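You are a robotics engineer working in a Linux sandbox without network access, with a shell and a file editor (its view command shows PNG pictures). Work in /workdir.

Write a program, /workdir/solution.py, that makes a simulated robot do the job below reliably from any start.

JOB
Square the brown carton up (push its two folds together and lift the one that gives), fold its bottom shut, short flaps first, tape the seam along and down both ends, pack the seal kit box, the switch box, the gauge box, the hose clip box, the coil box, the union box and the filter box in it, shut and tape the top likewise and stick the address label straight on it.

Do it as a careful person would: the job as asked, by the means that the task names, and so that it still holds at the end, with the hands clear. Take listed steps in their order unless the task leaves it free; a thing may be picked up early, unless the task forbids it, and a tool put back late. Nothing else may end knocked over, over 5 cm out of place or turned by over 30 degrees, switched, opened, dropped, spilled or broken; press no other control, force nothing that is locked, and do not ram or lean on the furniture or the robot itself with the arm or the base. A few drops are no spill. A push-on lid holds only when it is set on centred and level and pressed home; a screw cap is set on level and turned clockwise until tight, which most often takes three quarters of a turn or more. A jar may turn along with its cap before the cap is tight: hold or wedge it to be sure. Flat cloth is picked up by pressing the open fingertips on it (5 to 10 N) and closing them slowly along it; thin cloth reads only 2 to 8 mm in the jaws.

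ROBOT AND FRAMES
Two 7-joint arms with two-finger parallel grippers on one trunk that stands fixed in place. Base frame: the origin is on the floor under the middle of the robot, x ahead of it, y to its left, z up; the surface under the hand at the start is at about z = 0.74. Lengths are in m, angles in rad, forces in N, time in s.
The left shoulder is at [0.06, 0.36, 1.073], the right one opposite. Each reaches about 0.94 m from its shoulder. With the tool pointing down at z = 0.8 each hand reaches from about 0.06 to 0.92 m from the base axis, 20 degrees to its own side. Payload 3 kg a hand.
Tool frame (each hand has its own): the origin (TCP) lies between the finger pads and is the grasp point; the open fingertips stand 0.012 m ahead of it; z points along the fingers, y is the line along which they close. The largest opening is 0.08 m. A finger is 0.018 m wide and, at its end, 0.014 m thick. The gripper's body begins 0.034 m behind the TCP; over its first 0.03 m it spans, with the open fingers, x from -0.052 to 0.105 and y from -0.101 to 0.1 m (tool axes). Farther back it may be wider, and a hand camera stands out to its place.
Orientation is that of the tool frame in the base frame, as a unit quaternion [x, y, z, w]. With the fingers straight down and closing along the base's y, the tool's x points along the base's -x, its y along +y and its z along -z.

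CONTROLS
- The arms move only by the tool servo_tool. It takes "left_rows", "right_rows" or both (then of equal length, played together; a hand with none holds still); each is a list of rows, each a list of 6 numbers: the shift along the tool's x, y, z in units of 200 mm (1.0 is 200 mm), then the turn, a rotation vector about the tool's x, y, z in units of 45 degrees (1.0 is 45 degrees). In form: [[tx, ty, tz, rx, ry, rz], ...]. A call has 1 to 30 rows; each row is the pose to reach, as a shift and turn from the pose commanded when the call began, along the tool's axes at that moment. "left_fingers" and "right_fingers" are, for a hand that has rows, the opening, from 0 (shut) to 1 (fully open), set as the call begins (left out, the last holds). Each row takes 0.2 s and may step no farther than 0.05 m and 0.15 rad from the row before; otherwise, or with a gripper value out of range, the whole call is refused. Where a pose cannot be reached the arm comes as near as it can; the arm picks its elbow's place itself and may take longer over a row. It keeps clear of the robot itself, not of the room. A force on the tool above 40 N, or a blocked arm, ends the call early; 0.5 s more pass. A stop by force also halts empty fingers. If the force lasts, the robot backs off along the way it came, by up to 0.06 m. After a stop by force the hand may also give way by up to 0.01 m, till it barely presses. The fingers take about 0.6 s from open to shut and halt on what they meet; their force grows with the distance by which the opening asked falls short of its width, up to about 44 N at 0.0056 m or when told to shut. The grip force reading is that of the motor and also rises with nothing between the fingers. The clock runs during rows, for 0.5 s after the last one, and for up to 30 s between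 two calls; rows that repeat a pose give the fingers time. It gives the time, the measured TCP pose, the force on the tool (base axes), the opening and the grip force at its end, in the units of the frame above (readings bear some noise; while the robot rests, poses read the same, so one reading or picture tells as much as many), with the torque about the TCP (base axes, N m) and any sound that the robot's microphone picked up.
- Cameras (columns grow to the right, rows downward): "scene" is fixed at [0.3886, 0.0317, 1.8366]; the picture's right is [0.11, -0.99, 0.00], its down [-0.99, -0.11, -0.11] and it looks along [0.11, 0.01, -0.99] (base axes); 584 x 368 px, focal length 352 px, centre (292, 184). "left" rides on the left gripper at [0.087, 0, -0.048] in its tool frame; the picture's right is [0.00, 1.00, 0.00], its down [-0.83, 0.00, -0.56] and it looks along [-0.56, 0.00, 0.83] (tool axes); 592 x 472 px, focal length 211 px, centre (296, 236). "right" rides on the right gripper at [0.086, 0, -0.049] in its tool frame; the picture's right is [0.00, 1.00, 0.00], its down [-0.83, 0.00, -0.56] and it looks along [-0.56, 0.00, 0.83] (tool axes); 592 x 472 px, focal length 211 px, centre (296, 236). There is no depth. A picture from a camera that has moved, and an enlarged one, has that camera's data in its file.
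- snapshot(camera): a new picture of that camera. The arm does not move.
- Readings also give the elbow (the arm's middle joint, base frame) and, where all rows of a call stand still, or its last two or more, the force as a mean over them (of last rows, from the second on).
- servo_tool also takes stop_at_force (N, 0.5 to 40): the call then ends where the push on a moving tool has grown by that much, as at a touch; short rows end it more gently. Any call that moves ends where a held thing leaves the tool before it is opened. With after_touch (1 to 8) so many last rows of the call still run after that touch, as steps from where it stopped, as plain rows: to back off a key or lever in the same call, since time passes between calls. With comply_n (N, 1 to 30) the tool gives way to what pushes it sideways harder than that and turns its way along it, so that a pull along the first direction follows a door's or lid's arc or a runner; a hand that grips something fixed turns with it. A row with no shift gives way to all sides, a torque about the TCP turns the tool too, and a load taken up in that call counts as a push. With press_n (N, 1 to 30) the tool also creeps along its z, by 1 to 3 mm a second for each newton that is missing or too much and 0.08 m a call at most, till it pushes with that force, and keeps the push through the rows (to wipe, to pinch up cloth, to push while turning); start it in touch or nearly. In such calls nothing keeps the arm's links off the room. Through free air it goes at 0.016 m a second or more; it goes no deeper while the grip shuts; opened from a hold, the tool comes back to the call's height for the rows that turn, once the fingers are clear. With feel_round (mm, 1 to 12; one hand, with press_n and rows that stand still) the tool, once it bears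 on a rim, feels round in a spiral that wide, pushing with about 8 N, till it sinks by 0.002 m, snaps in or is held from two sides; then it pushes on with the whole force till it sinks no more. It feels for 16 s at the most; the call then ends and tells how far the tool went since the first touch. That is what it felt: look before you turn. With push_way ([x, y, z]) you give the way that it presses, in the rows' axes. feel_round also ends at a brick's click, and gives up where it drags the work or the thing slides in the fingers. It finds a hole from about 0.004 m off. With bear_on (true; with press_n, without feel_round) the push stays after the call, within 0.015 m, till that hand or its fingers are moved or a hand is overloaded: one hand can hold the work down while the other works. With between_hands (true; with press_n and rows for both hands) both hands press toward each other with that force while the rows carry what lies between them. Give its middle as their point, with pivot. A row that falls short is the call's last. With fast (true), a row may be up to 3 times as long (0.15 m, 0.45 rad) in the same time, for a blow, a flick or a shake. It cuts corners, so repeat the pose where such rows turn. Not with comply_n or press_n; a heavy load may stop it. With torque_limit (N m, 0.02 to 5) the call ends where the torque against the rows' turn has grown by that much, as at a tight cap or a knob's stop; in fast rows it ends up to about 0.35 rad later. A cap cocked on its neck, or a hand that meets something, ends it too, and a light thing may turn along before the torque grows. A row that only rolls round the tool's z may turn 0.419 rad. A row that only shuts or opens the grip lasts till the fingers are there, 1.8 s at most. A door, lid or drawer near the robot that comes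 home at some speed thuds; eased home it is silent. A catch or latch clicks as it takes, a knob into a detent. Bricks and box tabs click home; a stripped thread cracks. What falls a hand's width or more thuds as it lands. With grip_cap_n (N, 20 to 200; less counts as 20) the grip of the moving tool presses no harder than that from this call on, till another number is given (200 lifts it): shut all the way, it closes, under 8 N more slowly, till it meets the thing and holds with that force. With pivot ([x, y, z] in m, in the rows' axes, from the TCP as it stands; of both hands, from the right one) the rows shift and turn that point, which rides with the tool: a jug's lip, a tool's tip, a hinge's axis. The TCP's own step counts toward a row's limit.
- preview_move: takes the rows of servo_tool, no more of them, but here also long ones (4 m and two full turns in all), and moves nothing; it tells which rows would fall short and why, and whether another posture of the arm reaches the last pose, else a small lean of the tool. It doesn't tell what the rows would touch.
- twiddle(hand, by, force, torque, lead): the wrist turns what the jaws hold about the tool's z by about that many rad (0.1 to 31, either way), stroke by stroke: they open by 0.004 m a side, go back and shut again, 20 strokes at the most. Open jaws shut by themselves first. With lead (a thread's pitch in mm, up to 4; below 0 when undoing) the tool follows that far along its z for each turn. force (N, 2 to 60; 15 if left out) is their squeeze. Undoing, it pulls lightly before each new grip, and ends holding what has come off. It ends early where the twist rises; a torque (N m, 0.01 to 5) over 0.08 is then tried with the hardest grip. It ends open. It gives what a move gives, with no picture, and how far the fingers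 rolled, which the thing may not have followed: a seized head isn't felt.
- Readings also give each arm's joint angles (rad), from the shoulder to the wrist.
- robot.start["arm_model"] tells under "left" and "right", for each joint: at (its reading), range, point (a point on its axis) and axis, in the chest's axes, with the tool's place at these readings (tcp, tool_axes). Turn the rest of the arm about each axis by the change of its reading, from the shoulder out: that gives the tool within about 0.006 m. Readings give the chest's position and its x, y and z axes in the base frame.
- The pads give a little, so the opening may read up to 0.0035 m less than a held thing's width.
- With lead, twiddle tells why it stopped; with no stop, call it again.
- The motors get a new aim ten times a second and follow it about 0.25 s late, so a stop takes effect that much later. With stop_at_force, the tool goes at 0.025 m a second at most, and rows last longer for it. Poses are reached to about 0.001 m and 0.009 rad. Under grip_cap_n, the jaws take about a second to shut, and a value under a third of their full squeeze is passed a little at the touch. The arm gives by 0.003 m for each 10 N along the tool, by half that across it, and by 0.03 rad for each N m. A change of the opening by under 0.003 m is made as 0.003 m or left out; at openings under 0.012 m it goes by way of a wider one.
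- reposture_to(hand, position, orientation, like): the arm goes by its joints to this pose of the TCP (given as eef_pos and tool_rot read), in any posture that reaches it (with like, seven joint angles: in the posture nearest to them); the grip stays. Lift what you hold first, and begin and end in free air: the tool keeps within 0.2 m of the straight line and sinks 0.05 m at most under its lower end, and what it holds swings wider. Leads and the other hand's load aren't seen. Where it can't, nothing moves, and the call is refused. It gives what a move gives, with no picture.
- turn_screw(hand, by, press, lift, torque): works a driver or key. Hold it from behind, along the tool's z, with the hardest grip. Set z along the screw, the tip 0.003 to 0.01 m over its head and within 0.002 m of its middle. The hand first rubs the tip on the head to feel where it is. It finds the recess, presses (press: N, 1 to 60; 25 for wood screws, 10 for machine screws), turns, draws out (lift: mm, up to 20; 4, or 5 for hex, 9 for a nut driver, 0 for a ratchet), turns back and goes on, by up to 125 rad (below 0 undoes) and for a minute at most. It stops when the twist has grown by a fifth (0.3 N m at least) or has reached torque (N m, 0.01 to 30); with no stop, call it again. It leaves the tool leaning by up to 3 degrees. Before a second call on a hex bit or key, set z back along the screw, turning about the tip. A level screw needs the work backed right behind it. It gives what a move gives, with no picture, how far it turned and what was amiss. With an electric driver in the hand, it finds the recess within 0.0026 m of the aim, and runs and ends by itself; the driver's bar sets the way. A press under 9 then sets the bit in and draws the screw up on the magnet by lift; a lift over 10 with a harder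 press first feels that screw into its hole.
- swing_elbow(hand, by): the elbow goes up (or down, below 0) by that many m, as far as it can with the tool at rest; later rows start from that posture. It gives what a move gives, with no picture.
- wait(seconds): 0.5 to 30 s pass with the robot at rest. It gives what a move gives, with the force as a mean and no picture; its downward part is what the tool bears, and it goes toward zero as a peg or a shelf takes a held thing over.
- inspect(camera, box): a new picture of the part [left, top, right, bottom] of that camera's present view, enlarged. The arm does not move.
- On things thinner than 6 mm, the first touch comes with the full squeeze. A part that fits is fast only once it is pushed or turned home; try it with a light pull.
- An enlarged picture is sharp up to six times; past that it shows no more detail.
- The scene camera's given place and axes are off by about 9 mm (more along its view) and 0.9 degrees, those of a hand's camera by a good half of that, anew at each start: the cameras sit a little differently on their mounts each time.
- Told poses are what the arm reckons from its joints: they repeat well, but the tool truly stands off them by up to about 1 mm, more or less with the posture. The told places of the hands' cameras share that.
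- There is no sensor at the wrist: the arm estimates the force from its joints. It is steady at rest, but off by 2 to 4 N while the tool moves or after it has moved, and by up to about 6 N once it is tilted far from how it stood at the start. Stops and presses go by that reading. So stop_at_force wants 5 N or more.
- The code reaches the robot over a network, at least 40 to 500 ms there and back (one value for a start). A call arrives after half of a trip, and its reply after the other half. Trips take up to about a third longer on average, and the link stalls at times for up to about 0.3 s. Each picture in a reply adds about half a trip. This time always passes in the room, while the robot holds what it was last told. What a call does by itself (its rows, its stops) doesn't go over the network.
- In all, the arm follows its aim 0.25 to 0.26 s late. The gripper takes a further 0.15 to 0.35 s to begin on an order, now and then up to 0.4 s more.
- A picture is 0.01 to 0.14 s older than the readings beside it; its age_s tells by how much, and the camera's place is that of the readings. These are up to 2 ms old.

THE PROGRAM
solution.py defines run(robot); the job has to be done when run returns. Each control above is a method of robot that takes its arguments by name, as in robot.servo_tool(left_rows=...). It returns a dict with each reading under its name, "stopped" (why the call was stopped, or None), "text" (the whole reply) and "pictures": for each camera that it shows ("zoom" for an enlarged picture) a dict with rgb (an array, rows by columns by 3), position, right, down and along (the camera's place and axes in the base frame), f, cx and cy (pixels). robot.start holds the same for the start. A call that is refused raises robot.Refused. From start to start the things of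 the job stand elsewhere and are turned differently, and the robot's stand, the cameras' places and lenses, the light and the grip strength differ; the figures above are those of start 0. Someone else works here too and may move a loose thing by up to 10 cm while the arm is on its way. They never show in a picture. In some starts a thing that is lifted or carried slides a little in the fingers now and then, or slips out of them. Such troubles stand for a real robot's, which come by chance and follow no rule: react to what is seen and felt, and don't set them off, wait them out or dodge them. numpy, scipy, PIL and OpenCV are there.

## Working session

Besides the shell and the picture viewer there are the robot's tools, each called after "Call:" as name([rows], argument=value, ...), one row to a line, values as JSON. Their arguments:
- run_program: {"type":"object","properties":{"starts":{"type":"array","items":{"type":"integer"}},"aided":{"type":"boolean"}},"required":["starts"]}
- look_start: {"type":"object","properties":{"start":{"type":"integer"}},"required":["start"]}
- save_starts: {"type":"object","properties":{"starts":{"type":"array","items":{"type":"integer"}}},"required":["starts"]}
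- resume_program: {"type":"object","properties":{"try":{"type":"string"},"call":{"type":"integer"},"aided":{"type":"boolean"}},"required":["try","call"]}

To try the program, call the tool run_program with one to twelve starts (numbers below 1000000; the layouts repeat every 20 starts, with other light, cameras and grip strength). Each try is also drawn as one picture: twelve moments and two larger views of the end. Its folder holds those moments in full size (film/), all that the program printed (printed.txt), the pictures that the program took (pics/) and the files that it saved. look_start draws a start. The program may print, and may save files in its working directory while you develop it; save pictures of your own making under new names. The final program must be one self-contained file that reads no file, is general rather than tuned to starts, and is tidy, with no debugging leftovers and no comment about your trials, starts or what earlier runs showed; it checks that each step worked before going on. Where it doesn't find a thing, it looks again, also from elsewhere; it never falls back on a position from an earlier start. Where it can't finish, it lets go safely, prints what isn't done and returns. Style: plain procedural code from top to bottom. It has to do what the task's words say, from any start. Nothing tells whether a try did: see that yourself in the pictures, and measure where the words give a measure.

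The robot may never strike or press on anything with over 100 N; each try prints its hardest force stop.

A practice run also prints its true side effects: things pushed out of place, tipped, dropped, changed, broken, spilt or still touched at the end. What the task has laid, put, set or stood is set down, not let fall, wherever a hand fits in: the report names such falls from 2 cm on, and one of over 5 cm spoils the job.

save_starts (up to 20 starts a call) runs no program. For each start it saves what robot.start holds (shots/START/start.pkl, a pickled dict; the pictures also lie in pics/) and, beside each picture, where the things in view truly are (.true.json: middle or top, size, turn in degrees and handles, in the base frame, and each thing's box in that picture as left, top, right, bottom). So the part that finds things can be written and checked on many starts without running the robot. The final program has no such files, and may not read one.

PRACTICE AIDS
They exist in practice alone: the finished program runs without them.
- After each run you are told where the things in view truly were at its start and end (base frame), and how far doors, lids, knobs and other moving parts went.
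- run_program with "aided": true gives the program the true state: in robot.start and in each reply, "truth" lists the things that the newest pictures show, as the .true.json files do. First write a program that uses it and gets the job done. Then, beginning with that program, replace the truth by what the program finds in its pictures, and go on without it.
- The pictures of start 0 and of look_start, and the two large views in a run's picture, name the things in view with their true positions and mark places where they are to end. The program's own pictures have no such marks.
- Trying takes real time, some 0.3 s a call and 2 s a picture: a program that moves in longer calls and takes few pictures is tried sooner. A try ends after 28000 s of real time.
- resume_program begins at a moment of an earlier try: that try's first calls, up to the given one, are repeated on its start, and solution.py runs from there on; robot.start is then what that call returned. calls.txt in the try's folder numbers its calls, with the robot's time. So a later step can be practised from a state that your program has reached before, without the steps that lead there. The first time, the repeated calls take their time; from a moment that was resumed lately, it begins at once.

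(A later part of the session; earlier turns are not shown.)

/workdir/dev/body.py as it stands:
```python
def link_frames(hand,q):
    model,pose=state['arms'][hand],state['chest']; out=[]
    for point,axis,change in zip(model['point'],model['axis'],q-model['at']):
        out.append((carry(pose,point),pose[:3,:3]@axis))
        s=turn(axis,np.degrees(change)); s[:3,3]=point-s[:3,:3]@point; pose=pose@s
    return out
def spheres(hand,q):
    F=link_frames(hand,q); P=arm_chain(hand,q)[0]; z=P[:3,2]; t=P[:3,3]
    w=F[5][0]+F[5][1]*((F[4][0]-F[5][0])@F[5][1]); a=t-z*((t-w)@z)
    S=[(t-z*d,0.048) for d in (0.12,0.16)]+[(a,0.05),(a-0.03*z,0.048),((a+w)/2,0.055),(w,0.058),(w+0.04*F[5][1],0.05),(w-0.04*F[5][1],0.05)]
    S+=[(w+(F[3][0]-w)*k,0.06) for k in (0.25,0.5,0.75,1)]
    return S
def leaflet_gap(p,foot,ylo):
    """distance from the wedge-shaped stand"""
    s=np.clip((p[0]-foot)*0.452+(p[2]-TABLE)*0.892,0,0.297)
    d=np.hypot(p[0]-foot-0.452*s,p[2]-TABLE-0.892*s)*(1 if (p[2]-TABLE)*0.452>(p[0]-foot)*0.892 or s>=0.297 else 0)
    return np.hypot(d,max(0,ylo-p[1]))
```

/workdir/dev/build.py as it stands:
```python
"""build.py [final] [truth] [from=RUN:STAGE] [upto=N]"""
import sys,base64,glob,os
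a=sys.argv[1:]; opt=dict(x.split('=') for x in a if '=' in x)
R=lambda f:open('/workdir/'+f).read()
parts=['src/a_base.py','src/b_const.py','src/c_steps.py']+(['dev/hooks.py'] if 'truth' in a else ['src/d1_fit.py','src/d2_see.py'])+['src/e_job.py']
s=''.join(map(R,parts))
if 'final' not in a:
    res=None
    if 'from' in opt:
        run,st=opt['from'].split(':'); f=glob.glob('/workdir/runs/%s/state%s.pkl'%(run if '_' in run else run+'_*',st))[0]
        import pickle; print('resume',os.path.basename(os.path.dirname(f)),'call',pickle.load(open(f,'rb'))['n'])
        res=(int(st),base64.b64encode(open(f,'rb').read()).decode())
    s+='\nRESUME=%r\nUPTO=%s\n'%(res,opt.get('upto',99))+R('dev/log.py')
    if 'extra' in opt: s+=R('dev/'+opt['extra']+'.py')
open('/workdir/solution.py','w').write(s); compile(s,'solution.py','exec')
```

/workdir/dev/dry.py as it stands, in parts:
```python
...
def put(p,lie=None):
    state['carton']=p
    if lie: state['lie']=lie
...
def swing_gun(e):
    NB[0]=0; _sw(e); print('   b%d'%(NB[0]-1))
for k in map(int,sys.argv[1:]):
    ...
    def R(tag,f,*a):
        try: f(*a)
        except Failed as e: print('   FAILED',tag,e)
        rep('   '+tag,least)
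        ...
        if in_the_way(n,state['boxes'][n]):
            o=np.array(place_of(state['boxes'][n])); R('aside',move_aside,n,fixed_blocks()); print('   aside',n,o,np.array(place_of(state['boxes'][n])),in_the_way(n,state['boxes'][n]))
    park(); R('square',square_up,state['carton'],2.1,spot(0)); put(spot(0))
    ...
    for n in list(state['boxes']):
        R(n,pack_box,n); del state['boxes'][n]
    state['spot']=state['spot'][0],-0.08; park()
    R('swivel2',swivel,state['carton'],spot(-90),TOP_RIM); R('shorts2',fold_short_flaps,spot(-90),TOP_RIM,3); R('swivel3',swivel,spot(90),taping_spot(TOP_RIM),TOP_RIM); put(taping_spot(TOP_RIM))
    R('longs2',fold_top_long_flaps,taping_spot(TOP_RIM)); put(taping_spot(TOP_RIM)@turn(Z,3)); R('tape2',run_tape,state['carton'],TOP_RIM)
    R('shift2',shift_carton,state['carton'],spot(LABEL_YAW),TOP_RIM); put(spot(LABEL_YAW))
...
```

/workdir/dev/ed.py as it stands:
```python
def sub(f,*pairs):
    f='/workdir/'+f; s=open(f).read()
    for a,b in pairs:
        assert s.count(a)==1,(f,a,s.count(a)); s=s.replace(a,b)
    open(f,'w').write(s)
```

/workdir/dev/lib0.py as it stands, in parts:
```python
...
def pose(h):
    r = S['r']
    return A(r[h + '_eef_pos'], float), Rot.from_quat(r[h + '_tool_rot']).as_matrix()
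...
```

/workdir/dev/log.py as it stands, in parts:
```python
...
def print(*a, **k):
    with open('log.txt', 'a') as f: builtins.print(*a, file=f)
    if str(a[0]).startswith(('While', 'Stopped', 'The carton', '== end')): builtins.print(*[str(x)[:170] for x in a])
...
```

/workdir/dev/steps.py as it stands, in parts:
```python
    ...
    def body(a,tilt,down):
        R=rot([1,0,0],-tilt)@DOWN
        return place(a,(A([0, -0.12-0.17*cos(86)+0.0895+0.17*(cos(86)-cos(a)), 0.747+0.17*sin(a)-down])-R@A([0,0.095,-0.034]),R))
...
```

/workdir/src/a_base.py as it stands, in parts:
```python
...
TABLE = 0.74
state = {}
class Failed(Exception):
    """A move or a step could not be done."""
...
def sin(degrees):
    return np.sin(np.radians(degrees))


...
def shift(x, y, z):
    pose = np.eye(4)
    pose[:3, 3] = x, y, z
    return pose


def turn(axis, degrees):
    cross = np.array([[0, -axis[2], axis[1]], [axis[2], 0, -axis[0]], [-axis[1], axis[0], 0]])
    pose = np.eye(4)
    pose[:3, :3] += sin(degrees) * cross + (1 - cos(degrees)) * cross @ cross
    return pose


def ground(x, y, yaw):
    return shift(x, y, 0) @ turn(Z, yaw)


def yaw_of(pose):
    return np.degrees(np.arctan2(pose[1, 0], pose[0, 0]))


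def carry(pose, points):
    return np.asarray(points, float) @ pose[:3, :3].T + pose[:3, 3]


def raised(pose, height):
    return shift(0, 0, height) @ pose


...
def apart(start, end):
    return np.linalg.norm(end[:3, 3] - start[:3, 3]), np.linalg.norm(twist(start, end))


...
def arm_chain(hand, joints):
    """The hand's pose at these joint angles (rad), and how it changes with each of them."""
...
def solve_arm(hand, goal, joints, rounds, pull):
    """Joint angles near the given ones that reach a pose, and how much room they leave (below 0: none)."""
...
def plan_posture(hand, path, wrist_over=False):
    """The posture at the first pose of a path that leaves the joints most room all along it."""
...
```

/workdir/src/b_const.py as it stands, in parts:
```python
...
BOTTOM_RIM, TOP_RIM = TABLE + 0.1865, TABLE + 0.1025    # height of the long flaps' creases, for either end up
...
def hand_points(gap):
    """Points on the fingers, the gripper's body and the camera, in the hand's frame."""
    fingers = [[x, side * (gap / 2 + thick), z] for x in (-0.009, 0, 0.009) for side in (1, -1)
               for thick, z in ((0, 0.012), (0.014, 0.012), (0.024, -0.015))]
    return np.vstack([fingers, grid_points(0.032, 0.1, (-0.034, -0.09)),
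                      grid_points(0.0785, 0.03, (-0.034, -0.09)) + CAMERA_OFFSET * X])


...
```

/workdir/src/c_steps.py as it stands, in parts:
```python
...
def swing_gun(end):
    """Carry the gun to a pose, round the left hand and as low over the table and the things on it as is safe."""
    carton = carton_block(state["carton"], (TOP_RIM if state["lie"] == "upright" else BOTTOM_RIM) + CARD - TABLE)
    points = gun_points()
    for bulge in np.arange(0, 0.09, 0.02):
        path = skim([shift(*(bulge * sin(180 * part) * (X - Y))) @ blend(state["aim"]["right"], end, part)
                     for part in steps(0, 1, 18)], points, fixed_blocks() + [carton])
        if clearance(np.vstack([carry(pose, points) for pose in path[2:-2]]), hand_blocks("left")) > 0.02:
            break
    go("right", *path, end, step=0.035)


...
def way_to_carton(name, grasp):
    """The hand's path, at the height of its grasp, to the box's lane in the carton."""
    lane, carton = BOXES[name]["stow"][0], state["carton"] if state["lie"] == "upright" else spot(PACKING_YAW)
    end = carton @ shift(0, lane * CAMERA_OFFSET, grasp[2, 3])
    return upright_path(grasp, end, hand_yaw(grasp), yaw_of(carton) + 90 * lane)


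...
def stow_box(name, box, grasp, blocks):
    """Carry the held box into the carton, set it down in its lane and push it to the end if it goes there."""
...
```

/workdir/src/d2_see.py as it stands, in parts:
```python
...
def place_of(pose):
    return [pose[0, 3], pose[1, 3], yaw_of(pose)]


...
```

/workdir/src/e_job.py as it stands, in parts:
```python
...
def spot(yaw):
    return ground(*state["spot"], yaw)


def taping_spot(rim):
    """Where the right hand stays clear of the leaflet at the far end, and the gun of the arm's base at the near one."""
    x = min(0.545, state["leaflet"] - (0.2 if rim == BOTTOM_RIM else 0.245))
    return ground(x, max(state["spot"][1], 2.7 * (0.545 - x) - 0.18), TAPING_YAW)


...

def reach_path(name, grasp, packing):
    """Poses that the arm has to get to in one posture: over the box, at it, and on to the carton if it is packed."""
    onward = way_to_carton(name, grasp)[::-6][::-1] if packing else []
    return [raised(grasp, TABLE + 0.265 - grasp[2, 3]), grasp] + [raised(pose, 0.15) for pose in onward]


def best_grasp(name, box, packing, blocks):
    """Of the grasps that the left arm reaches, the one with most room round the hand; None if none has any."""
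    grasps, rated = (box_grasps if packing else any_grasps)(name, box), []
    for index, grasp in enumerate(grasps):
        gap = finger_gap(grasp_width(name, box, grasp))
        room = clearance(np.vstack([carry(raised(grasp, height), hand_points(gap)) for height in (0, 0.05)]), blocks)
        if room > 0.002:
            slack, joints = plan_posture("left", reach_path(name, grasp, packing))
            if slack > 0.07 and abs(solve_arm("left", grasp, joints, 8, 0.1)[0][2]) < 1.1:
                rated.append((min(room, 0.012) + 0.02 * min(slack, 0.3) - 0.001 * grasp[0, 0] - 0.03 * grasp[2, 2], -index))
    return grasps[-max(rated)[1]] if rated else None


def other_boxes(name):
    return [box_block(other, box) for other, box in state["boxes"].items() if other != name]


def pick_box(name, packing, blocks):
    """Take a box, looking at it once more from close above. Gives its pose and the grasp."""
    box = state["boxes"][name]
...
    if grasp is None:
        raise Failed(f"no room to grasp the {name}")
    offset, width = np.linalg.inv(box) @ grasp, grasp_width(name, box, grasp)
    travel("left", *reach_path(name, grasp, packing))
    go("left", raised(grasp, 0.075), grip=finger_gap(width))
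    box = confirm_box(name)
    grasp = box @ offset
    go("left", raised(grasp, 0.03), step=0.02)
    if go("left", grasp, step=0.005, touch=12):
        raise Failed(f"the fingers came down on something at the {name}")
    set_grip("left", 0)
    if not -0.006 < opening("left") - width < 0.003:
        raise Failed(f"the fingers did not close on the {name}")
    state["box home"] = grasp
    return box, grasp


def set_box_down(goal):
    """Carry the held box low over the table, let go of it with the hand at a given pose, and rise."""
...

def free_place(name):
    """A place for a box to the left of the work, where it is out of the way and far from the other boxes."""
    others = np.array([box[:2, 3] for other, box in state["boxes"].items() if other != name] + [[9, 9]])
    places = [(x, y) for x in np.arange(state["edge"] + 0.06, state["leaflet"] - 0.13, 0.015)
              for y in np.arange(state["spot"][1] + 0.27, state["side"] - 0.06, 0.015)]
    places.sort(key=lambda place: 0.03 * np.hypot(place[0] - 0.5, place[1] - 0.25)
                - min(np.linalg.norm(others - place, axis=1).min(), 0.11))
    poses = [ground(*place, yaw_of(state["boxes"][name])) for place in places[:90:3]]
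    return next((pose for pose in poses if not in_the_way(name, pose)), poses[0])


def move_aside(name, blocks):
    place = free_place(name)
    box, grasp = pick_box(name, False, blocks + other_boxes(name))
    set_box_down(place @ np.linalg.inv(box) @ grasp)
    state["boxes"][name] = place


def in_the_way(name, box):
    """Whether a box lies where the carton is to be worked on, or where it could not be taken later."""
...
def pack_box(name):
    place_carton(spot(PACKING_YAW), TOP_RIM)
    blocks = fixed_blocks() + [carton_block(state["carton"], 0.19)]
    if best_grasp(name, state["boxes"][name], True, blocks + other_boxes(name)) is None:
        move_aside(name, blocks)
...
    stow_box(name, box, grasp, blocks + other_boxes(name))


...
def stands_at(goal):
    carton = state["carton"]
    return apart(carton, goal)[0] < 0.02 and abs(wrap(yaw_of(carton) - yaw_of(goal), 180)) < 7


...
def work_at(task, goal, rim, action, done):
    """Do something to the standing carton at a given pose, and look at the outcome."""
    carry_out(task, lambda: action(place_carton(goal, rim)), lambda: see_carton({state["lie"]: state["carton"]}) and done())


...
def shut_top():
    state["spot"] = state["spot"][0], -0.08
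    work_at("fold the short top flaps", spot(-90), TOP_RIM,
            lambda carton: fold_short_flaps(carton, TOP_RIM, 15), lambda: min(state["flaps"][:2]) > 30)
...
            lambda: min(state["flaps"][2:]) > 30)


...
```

```bash
cd /workdir && python3 - <<'EOF'
exec(open('dev/ed.py').read())
sub('src/c_steps.py',("bulge * sin(180 * part) * (X - Y)","bulge * sin(180 * part) ** 2 * (X - Y)"))
sub('src/e_job.py',
("(0.2 if rim == BOTTOM_RIM else 0.245))","(0.2 if rim == BOTTOM_RIM else 0.24))"),("2.7 * (0.545 - x)","2.3 * (0.545 - x)"),
('''def reach_path(name, grasp, packing):
    """Poses that the arm has to get to in one posture: over the box, at it, and on to the carton if it is packed."""
    onward = way_to_carton(name, grasp)[::-6][::-1] if packing else []
    return [raised(grasp, TABLE + 0.265 - grasp[2, 3]), grasp] + [raised(pose, 0.15) for pose in onward]
''','''def reach_path(grasp, onward):
    """Poses that the arm has to get to in one posture: over a box, at it, and on with it."""
    return [raised(grasp, TABLE + 0.265 - grasp[2, 3]), grasp, *onward]


def over_carton(name, grasp):
    return [raised(pose, 0.15) for pose in way_to_carton(name, grasp)[::-6][::-1]]
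'''),
("reach_path(name, grasp, packing))\n            if slack","reach_path(grasp, over_carton(name, grasp) if packing else []))\n            if slack"),
('''def pick_box(name, packing, blocks):''','def pick_box(name, grasp, onward):'),
('''    grasp = best_grasp(name, box, packing, blocks)
    if grasp is None:
        raise Failed(f"no room to grasp the {name}")
''',''),
('*reach_path(name, grasp, packing))','*reach_path(grasp, onward))'),
('''def free_place(name):
    """A place for a box to the left of the work, where it is out of the way and far from the other boxes."""''',
'''def free_way(name, grasp):
    """A shift that takes a box to the left of the work, out of the way and far from the other boxes."""
    box = state["boxes"][name]'''),
("np.array([box[:2, 3] for other, box in state","np.array([pose[:2, 3] for other, pose in state"),
('''    poses = [ground(*place, yaw_of(state["boxes"][name])) for place in places[:90:3]]
    return next((pose for pose in poses if not in_the_way(name, pose)), poses[0])
''','''    for x, y in places[:120:3]:
        way = shift(x - box[0, 3], y - box[1, 3], 0)
        if plan_posture("left", reach_path(grasp, [way @ grasp]))[0] > 0.07 and not in_the_way(name, way @ box):
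            return way
    raise Failed(f"there is no free place for the {name}")
'''),
('''    place = free_place(name)
    box, grasp = pick_box(name, False, blocks + other_boxes(name))
    set_box_down(place @ np.linalg.inv(box) @ grasp)
    state["boxes"][name] = place
''','''    grasp = best_grasp(name, state["boxes"][name], False, blocks + other_boxes(name))
    if grasp is None:
        raise Failed(f"no room to grasp the {name}")
    way = free_way(name, grasp)
    box, grasp = pick_box(name, grasp, [way @ grasp])
    set_box_down(way @ grasp)
    state["boxes"][name] = way @ box
'''),
('''    if best_grasp(name, state["boxes"][name], True, blocks + other_boxes(name)) is None:
        move_aside(name, blocks)
    box, grasp = pick_box(name, True, blocks + other_boxes(name))
    stow_box(name, box, grasp, blocks + other_boxes(name))
''','''    grasp = best_grasp(name, state["boxes"][name], True, blocks + other_boxes(name))
    if grasp is None:
        move_aside(name, blocks)
    else:
        stow_box(name, *pick_box(name, grasp, over_carton(name, grasp)), blocks + other_boxes(name))
'''),
("apart(carton, goal)[0] < 0.02 and","apart(carton, goal)[0] < 0.012 and"),
('''    work_at("fold the long top flaps", taping_spot(TOP_RIM), TOP_RIM, fold_top_long_flaps,
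''','''    folding_spot = ground(max(taping_spot(TOP_RIM)[0, 3], 0.525), state["spot"][1], TAPING_YAW)
    work_at("fold the long top flaps", folding_spot, TOP_RIM, fold_top_long_flaps,
'''))
s=open('dev/dry.py').read()
s=s.replace("R('swivel3',swivel,spot(90),taping_spot(TOP_RIM),TOP_RIM); put(taping_spot(TOP_RIM))","FS=ground(max(taping_spot(TOP_RIM)[0,3],0.525),-0.08,28); R('swivel3',swivel,spot(90),FS,TOP_RIM); put(FS)")
s=s.replace("fold_top_long_flaps,taping_spot(TOP_RIM)); put(taping_spot(TOP_RIM)@turn(Z,3));","fold_top_long_flaps,FS); put(FS@turn(Z,3))\n    if not stands_at(taping_spot(TOP_RIM)): R('shiftT',shift_carton,state['carton'],taping_spot(TOP_RIM),TOP_RIM); put(taping_spot(TOP_RIM))\n   ")
s=s.replace("R(n,pack_box,n); del","state['box home']=0; o=state['boxes'][n]; R(n,pack_box,n)\n        if o is not state['boxes'][n]: print('   LATE ASIDE',n); R(n,pack_box,n)\n        del").replace("; print('   b%d'%(NB[0]-1))","").replace("print('   aside',n,o,np.array(place_of(state['boxes'][n])),in_the_way(n,state['boxes'][n]))","print('   aside',n)")
open('dev/dry.py','w').write(s)
EOF
time (timeout 570 python3 dev/dry.py 0 1 2 3 4 5 6 7 8 9 > /tmp/dryA.txt 2>&1 &  timeout 570 python3 dev/dry.py 10 11 12 13 14 15 16 17 18 19 > /tmp/dryB.txt 2>&1; wait); cat /tmp/dryA.txt /tmp/dryB.txt | sed 's/  */ /g; s/ spot.*//' | cut -c1-200 | tr '\n' ' ' | sed 's/layout/\nlayout/g; s/  */ /g'; cat > /tmp/t.py <<'EOF'
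exec(open('/workdir/dev/o.py').read()); exec(open('/workdir/dev/body.py').read())
q=np.array([0.086,1.218,0.41,0.667,1.108,1.785,1.332]); P=arm_chain('right',q)[0]
P[2,3]=1.0366; q=solve_arm('right',P,q,3,0)[0]
print([round(leaflet_gap(p,0.728,-0.19)-r,3) for p,r in spheres('right',q)][:5],min(leaflet_gap(p,0.728,-0.19) for p in carry(P,hand_points(0.022))))
EOF
python3 /tmp/t.py
```

```text
layout 0 
layout 1 aside coil box 
layout 2 aside union box 
layout 3 FAILED aside the fingers did not close on the union box aside union box FAILED union box the fingers did not close on the union box label r (0.06, ('take_label', 0.74, -0.45, 0.95), array([-0.8 , 0.66, 0.48, 1.84, -1.69, -0.29, -0.56])) 
layout 4 
layout 5 aside switch box aside union box aside filter box 
layout 6 FAILED aside the fingers did not close on the coil box aside coil box FAILED coil box the fingers did not close on the coil box 
layout 7 aside hose clip box 
layout 8 
layout 9 
layout 10 FAILED aside the fingers did not close on the hose clip box aside hose clip box FAILED hose clip box the fingers did not close on the hose clip box 
layout 11 aside seal kit box FAILED aside the fingers did not close on the hose clip box aside hose clip box 
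layout 12 
layout 13 aside seal kit box aside switch box 
layout 14 FAILED aside the fingers did not close on the union box aside union box FAILED union box the fingers did not close on the union box 
layout 15 
layout 16 
layout 17 
layout 18 
layout 19 aside switch box FAILED aside the fingers did not close on the hose clip box aside hose clip box FAILED hose clip box the fingers did not close on the hose clip box [np.float64(0.038), np.float64(0.019), np.float64(-0.003), np.float64(-0.011), np.float64(0.028)] 0.010310168491436515
real	2m49.315s
user	5m28.933s
sys	0m0.214s
```

```bash
cd /workdir && wc -l src/*.py && python3 dev/build.py && wc -l solution.py
```

```text
  276 src/a_base.py
   78 src/b_const.py
  469 src/c_steps.py
  234 src/d1_fit.py
  261 src/d2_see.py
  356 src/e_job.py
 1674 total
1790 solution.py
```

```bash
cd /workdir && cat src/e_job.py && cat src/b_const.py
```

```text
# ---------------------------------------------------------------- the work place

def spot(yaw):
    return ground(*state["spot"], yaw)


def taping_spot(rim):
    """Where the right hand stays clear of the leaflet at the far end, and the gun of the arm's base at the near one."""
    x = min(0.545, state["leaflet"] - (0.2 if rim == BOTTOM_RIM else 0.24))
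    return ground(x, max(state["spot"][1], 2.3 * (0.545 - x) - 0.18), TAPING_YAW)


def choose_spot():
    """The work place: well on the table, clear of the tape gun, and where both arms reach well."""
    state["spot"] = (float(np.clip(state["edge"] + 0.135, 0.48, 0.54)),
                     float(np.clip(state["gun"][1, 3] + 0.33, -0.18, -0.1)))


# ---------------------------------------------------------------- boxes

def grasp_width(name, box, grasp):
    return float(np.abs(box[:3, :2].T @ grasp[:3, 1]) @ BOXES[name]["size"][:2])


def finger_gap(width):
    return min(0.08, width + 0.018)


def any_grasps(name, box):
    size = BOXES[name]["size"]
    return [box @ turn(Z, yaw) @ shift(0, 0, TABLE + size[2] - 0.004) @ turn(Y, lean) @ down(0, 0, 0)
            for yaw in (0, 180, 90, 270) if yaw % 180 == 0 or size[0] < 0.065 for lean in (0, 15, 28)]


def reach_path(grasp, onward):
    """Poses that the arm has to get to in one posture: over a box, at it, and on with it."""
    return [raised(grasp, TABLE + 0.265 - grasp[2, 3]), grasp, *onward]


def over_carton(name, grasp):
    return [raised(pose, 0.15) for pose in way_to_carton(name, grasp)[::-6][::-1]]


def best_grasp(name, box, packing, blocks):
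    """Of the grasps that the left arm reaches, the one with most room round the hand; None if none has any."""
    grasps, rated = (box_grasps if packing else any_grasps)(name, box), []
    for index, grasp in enumerate(grasps):
        gap = finger_gap(grasp_width(name, box, grasp))
        room = clearance(np.vstack([carry(raised(grasp, height), hand_points(gap)) for height in (0, 0.05)]), blocks)
        if room > 0.002:
            slack, joints = plan_posture("left", reach_path(grasp, over_carton(name, grasp) if packing else []))
            if slack > 0.07 and abs(solve_arm("left", grasp, joints, 8, 0.1)[0][2]) < 1.1:
                rated.append((min(room, 0.012) + 0.02 * min(slack, 0.3) - 0.001 * grasp[0, 0] - 0.03 * grasp[2, 2], -index))
    return grasps[-max(rated)[1]] if rated else None


def other_boxes(name):
    return [box_block(other, box) for other, box in state["boxes"].items() if other != name]


def pick_box(name, grasp, onward):
    """Take a box, looking at it once more from close above. Gives its pose and the grasp."""
    box = state["boxes"][name]
    offset, width = np.linalg.inv(box) @ grasp, grasp_width(name, box, grasp)
    travel("left", *reach_path(grasp, onward))
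    go("left", raised(grasp, 0.075), grip=finger_gap(width))
    box = confirm_box(name)
    grasp = box @ offset
    go("left", raised(grasp, 0.03), step=0.02)
    if go("left", grasp, step=0.005, touch=12):
        raise Failed(f"the fingers came down on something at the {name}")
    set_grip("left", 0)
    if not -0.006 < opening("left") - width < 0.003:
        raise Failed(f"the fingers did not close on the {name}")
    state["box home"] = grasp
    return box, grasp


def set_box_down(goal):
    """Carry the held box low over the table, let go of it with the hand at a given pose, and rise."""
    start = state["aim"]["left"]
    height = max(start[2, 3] - goal[2, 3], 0.06)
    go("left", raised(start, goal[2, 3] + height - start[2, 3]), raised(goal, height), raised(goal, 0.012), raised(goal, 0.001),
       step=[0.015, 0.03, 0.02, 0.004])
    set_grip("left", finger_gap(opening("left")))
    del state["box home"]
    go("left", raised(goal, 0.2), step=0.03)


def return_box():
    """Bring the held box back to where it was taken, by way of the middle if it is in the carton."""
    if in_carton(state["aim"]["left"]):
        leave_carton()
    set_box_down(state["box home"])


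def free_way(name, grasp):
    """A shift that takes a box to the left of the work, out of the way and far from the other boxes."""
    box = state["boxes"][name]
    others = np.array([pose[:2, 3] for other, pose in state["boxes"].items() if other != name] + [[9, 9]])
    places = [(x, y) for x in np.arange(state["edge"] + 0.06, state["leaflet"] - 0.13, 0.015)
              for y in np.arange(state["spot"][1] + 0.27, state["side"] - 0.06, 0.015)]
    places.sort(key=lambda place: 0.03 * np.hypot(place[0] - 0.5, place[1] - 0.25)
                - min(np.linalg.norm(others - place, axis=1).min(), 0.11))
    for x, y in places[:120:3]:
        way = shift(x - box[0, 3], y - box[1, 3], 0)
        if plan_posture("left", reach_path(grasp, [way @ grasp]))[0] > 0.07 and not in_the_way(name, way @ box):
            return way
    raise Failed(f"there is no free place for the {name}")


def move_aside(name, blocks):
    grasp = best_grasp(name, state["boxes"][name], False, blocks + other_boxes(name))
    if grasp is None:
        raise Failed(f"no room to grasp the {name}")
    way = free_way(name, grasp)
    box, grasp = pick_box(name, grasp, [way @ grasp])
    set_box_down(way @ grasp)
    state["boxes"][name] = way @ box


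def in_the_way(name, box):
    """Whether a box lies where the carton is to be worked on, or where it could not be taken later."""
    flat, low = state["carton"], [TABLE + 0.01]
    sleeve, finger = grid_points(0.137, 0.125, low, 15), grid_points(0.012, 0.012, low) + 0.133 * Y
    swept = [carry(blend(flat, spot(0), part), np.vstack([sleeve, finger])) for part in steps(0, 1, 10)]
    swept += [carry(spot(yaw), grid_points(0.135, 0.1, low, 15)) for yaw in range(0, 180, 20)]
    swept += [carry(blend(spot(yaw), taping_spot(BOTTOM_RIM), part), grid_points(0.135, 0.1, low, 15))
              for yaw in (0, 90) for part in steps(0, 1, 4)]
    if clearance(np.vstack([carry(flat, finger)] + swept), [box_block(name, box)]) < 0.004:
        return True
    later = [box_block(other, state["boxes"][other]) for other in list(BOXES)[list(BOXES).index(name) + 1:]]
    return best_grasp(name, box, True, fixed_blocks() + later + [carton_block(spot(PACKING_YAW), 0.19)]) is None


def pack_box(name):
    place_carton(spot(PACKING_YAW), TOP_RIM)
    blocks = fixed_blocks() + [carton_block(state["carton"], 0.19)]
    grasp = best_grasp(name, state["boxes"][name], True, blocks + other_boxes(name))
    if grasp is None:
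        move_aside(name, blocks)
    else:
        stow_box(name, *pick_box(name, grasp, over_carton(name, grasp)), blocks + other_boxes(name))


def is_packed(name):
    if see_inside(name):
        del state["boxes"][name]
        return True
    see_box(name)
    return False


def is_aside(name):
    see_box(name)
    return not in_the_way(name, state["boxes"][name])


# ---------------------------------------------------------------- trying and checking

def withdraw(hand):
    """Let go and lift the hand clear of the work."""
    pose = state["aim"][hand]
    if pose[2, 3] < TABLE + 0.33:
        set_grip(hand, min(0.08, opening(hand) + 0.015))
        if hand == "left" and in_carton(pose):
            leave_carton()
            pose = state["aim"][hand]
        back = pose @ shift(0, 0, -0.025)
        go(hand, back, raised(back, max(0, TABLE + 0.33 - back[2, 3])), step=[0.008, 0.025])
    park(hand)


def back_off():
    """Put down what the hands hold, and bring them to their waiting places."""
    if holds("right") and "gun home" in state:
        with suppress(Failed):
            go("right", raised(state["aim"]["right"], 0.03), step=0.01)
        with suppress(Failed):
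            withdraw("left")
        with suppress(Failed):
            lay_gun_down()
    if holds("right") and "gun home" in state:
        with suppress(Failed):
            grasp = gun_grasp(state["gun home"])
            travel("right", raised(grasp, 0.2), grasp)
            lay_gun_down()
    if holds("left") and "box home" in state:
        with suppress(Failed):
            return_box()
    for hand in ("right", "left"):
        with suppress(Failed):
            withdraw(hand)


def carry_out(task, step, done):
    """Do a step, and again if need be, till the cameras show that it worked."""
    for _ in range(5):
        try:
            step()
        except Failed as failure:
            print(f"While trying to {task}: {failure}.")
            back_off()
        if done():
            return
    raise Failed(f"could not {task}")


def stands_at(goal):
    carton = state["carton"]
    return apart(carton, goal)[0] < 0.012 and abs(wrap(yaw_of(carton) - yaw_of(goal), 180)) < 7


def face_like(goal):
    """Of the standing carton's two frames, half a turn apart, take the one nearer to the goal."""
    if abs(wrap(yaw_of(goal) - yaw_of(state["carton"]))) > 90:
        state.update(carton=state["carton"] @ turn(Z, 180), flaps=state["flaps"][[1, 0, 3, 2]])
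    return state["carton"]


def place_carton(goal, rim):
    """Bring the standing carton to a pose: by a long flap while they stand up, else between the hands."""
    def step():
        (swivel if max(state["flaps"][2:]) < 20 else shift_carton)(face_like(goal), goal, rim)

    if not stands_at(goal):
        carry_out("bring the carton into place", step, lambda: see_carton({state["lie"]: goal}) and stands_at(goal))
    return face_like(goal)


def work_at(task, goal, rim, action, done):
    """Do something to the standing carton at a given pose, and look at the outcome."""
    carry_out(task, lambda: action(place_carton(goal, rim)), lambda: see_carton({state["lie"]: state["carton"]}) and done())


# ---------------------------------------------------------------- the job

def survey():
    carry_out("find the flat carton", calibrate, lambda: "carton" in state)
    views = [overview(hand) for hand in HANDS]
    see_table(views)
    views = [views[0], *views_round("left", box_field(), (-90,), 0.36)]
    for name in BOXES:
        state["boxes"][name] = find_box(name, views)
        if state["boxes"][name] is None:
            see_box(name)
    see_gun()
    see_label()
    choose_spot()


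def clear_space():
    for name in BOXES:
        if in_the_way(name, state["boxes"][name]):
            carry_out(f"move the {name} aside", lambda: move_aside(name, fixed_blocks()), lambda: is_aside(name))


def square_carton():
    carry_out("square the carton up", lambda: square_up(state["carton"], min(state["rack"], 78), spot(0)),
              lambda: see_carton({"lying": spot(0)}) and abs(state["rack"] - 90) < 8)


def stand_carton():
    carry_out("stand the carton bottom up", lambda: stand_up(state["carton"], spot(0)),
              lambda: see_carton({"bottom up": spot(90), "lying": spot(0)}) == "bottom up")


def shut_bottom():
    def fold_long(carton):
        if max(state["flaps"][2:]) < 20:
            crease_short_flaps(carton)
        fold_long_flaps(carton, BOTTOM_RIM)

    work_at("fold the short bottom flaps", spot(90), BOTTOM_RIM,
            lambda carton: fold_short_flaps(carton, BOTTOM_RIM, 3), lambda: min(state["flaps"][:2]) > 30)
    work_at("fold the long bottom flaps", taping_spot(BOTTOM_RIM), BOTTOM_RIM, fold_long,
            lambda: min(state["flaps"][2:]) > 30)


def return_gun():
    take_gun()
    lay_gun_down()
    park()


def tape_seam(end, rim):
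    work_at(f"tape the {end}", taping_spot(rim), rim, lambda carton: run_tape(carton, rim),
            lambda: min(state["flaps"][2:]) > 75 and see_tape(rim))
    if "gun home" in state:
        carry_out("put the tape gun back", return_gun, lambda: "gun home" not in state)


def tape_bottom():
    tape_seam("bottom", BOTTOM_RIM)


def turn_over():
    carry_out("tip the carton on its end", lambda: turn_on_end(place_carton(spot(0), BOTTOM_RIM), spot(0)),
              lambda: see_carton({"on end": spot(0), "bottom up": spot(0)}) == "on end")
    carry_out("stand the carton upright", lambda: turn_upright(state["carton"], spot(PACKING_YAW)),
              lambda: see_carton({"upright": spot(PACKING_YAW), "on end": spot(0)}) == "upright")


def pack_boxes():
    for name in BOXES:
        carry_out(f"pack the {name}", lambda: pack_box(name), lambda: is_packed(name))


def shut_top():
    state["spot"] = state["spot"][0], -0.08
    work_at("fold the short top flaps", spot(-90), TOP_RIM,
            lambda carton: fold_short_flaps(carton, TOP_RIM, 15), lambda: min(state["flaps"][:2]) > 30)
    folding_spot = ground(max(taping_spot(TOP_RIM)[0, 3], 0.525), state["spot"][1], TAPING_YAW)
    work_at("fold the long top flaps", folding_spot, TOP_RIM, fold_top_long_flaps,
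            lambda: min(state["flaps"][2:]) > 30)


def tape_top():
    tape_seam("top", TOP_RIM)


def stick_label():
    work_at("stick the label on", spot(LABEL_YAW), TOP_RIM, lay_label, see_label_on_carton)
    work_at("press the label down", state["carton"], TOP_RIM, lambda _: press_label(state["label"]), see_label_on_carton)
    offset = np.linalg.inv(state["carton"]) @ state["label"]
    if abs(wrap(yaw_of(offset), 180)) > 8 or abs(offset[0, 3]) > 0.06 or abs(offset[1, 3]) > 0.054:
        raise Failed("the label is not straight on the carton")


STAGES = [
    ("looking the table over", survey),
    ("making room", clear_space),
    ("squaring the carton up", square_carton),
    ("standing it bottom up", stand_carton),
    ("folding the bottom shut", shut_bottom),
    ("taping the bottom", tape_bottom),
    ("turning the carton over", turn_over),
    ("packing the boxes", pack_boxes),
    ("folding the top shut", shut_top),
    ("taping the top", tape_top),
    ("sticking the label on", stick_label),
]


def run(robot):
    begin(robot)
    for index, (_, stage) in enumerate(STAGES):
        try:
            stage()
        except Exception as failure:
            back_off()
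            print(f"Stopped: {failure}. Not done: {', '.join(name for name, _ in STAGES[index:])}.")
            return
    print("The carton is packed, taped and labelled.")

# ---------------------------------------------------------------- the things

CARD, FLAP, SLOT = 0.0035, 0.086, 0.003
HALF_LONG, HALF_SHORT = 0.12, 0.0853
FLAT_RACK = 2.1                                         # angle between the walls of the flat carton
BOTTOM_RIM, TOP_RIM = TABLE + 0.1865, TABLE + 0.1025    # height of the long flaps' creases, for either end up
CAMERA_OFFSET = 0.0265                                  # a hand fits in the carton this far off its middle
GUN_GRIP, ROLLER, ROLL = 0.055, (0.2327, -0.0364), (0.13, 0.0265)    # from the middle of the gun's handle
ROLLER_RADIUS, ROLL_RADIUS = 0.0115, 0.0543
FEEDER_TOP = TABLE + 0.075
TAPING_YAW, PACKING_YAW, LABEL_YAW = 28, -26, -15

# "stow": the lane, the box's distance from the seam, the hand's lean, the height of what the box
# rests on, and the opening to which the fingers spread to push the box to the carton's end.
BOXES = {
    "seal kit box": {"colour": "orange", "size": (0.090, 0.052, 0.024), "stow": (1, 0.032, 25, 0.0035, 0)},
    "switch box": {"colour": "purple", "size": (0.072, 0.042, 0.028), "stow": (1, 0.036, 25, 0.031, 0.08)},
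    "gauge box": {"colour": "white", "size": (0.055, 0.055, 0.036), "stow": (-1, 0.047, 25, 0.0035, 0.066)},
    "hose clip box": {"colour": "red", "size": (0.060, 0.048, 0.030), "stow": (-1, 0.037, 0, 0.0035, 0)},
    "coil box": {"colour": "blue", "size": (0.052, 0.046, 0.040), "stow": (1, 0.034, 0, 0.0035, 0)},
    "union box": {"colour": "green", "size": (0.058, 0.040, 0.026), "stow": (1, 0.034, 0, 0.0435, 0)},
    "filter box": {"colour": "yellow", "size": (0.042, 0.042, 0.038), "stow": (-1, 0.034, 0, 0.0335, 0)},
}


# ---------------------------------------------------------------- room for the hands

def block(pose, *half_size):
    return np.linalg.inv(pose), np.array(half_size)


def box_block(name, box):
    half = np.array(BOXES[name]["size"]) / 2
    return block(raised(box, TABLE + half[2]), *half)


def carton_block(carton, height):
    return block(raised(carton, TABLE + height / 2), 0.13, 0.095, height / 2)


def fixed_blocks():
    """The table, the label feeder, and the leaflet that leans back at the table's far side."""
    leaflet = shift(state["leaflet"], 0.1, TABLE) @ turn(Y, 27) @ shift(0.05, 0, 0.15)
    return [block(shift(0.6, 0, TABLE - 0.5), 1, 1, 0.5), block(leaflet, 0.05, 0.5, 0.15),
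            block(state["feeder"] @ shift(0.014, 0, TABLE), 0.073, 0.062, FEEDER_TOP - TABLE + 0.012)]


def hand_blocks(hand):
    """The gripper's body, its camera and the wrist."""
    pose = state["aim"][hand]
    return [block(pose @ shift(0, 0, -0.065), 0.032, 0.104, 0.035), block(pose @ shift(0, 0, -0.2), 0.055, 0.055, 0.1),
            block(pose @ shift(CAMERA_OFFSET, 0, -0.065), 0.079, 0.03, 0.035)]


def clearance(points, blocks):
    return min((np.abs(carry(back, points)) - half).max(axis=1).min() for back, half in blocks)


def grid_points(half_x, half_y, heights, count=5):
    spread = np.linspace(-1, 1, count)
    return np.array([[half_x * x, half_y * y, z] for x in spread for y in spread for z in heights])


def hand_points(gap):
    """Points on the fingers, the gripper's body and the camera, in the hand's frame."""
    fingers = [[x, side * (gap / 2 + thick), z] for x in (-0.009, 0, 0.009) for side in (1, -1)
               for thick, z in ((0, 0.012), (0.014, 0.012), (0.024, -0.015))]
    return np.vstack([fingers, grid_points(0.032, 0.1, (-0.034, -0.09)),
                      grid_points(0.0785, 0.03, (-0.034, -0.09)) + CAMERA_OFFSET * X])


def skim(path, points, blocks, margin=0.02):
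    """Raise the poses of a path just enough that the hand and its load pass over what is in the way."""
    heights = [next((height for height in np.arange(0, 0.35, 0.01)
                     if clearance(carry(raised(pose, height), points), blocks) > margin), 0.35) for pose in path]
    return [raised(pose, max(height - 0.03 * max(0, abs(index - other) - 1) for other, height in enumerate(heights)))
            for index, pose in enumerate(path)]
```

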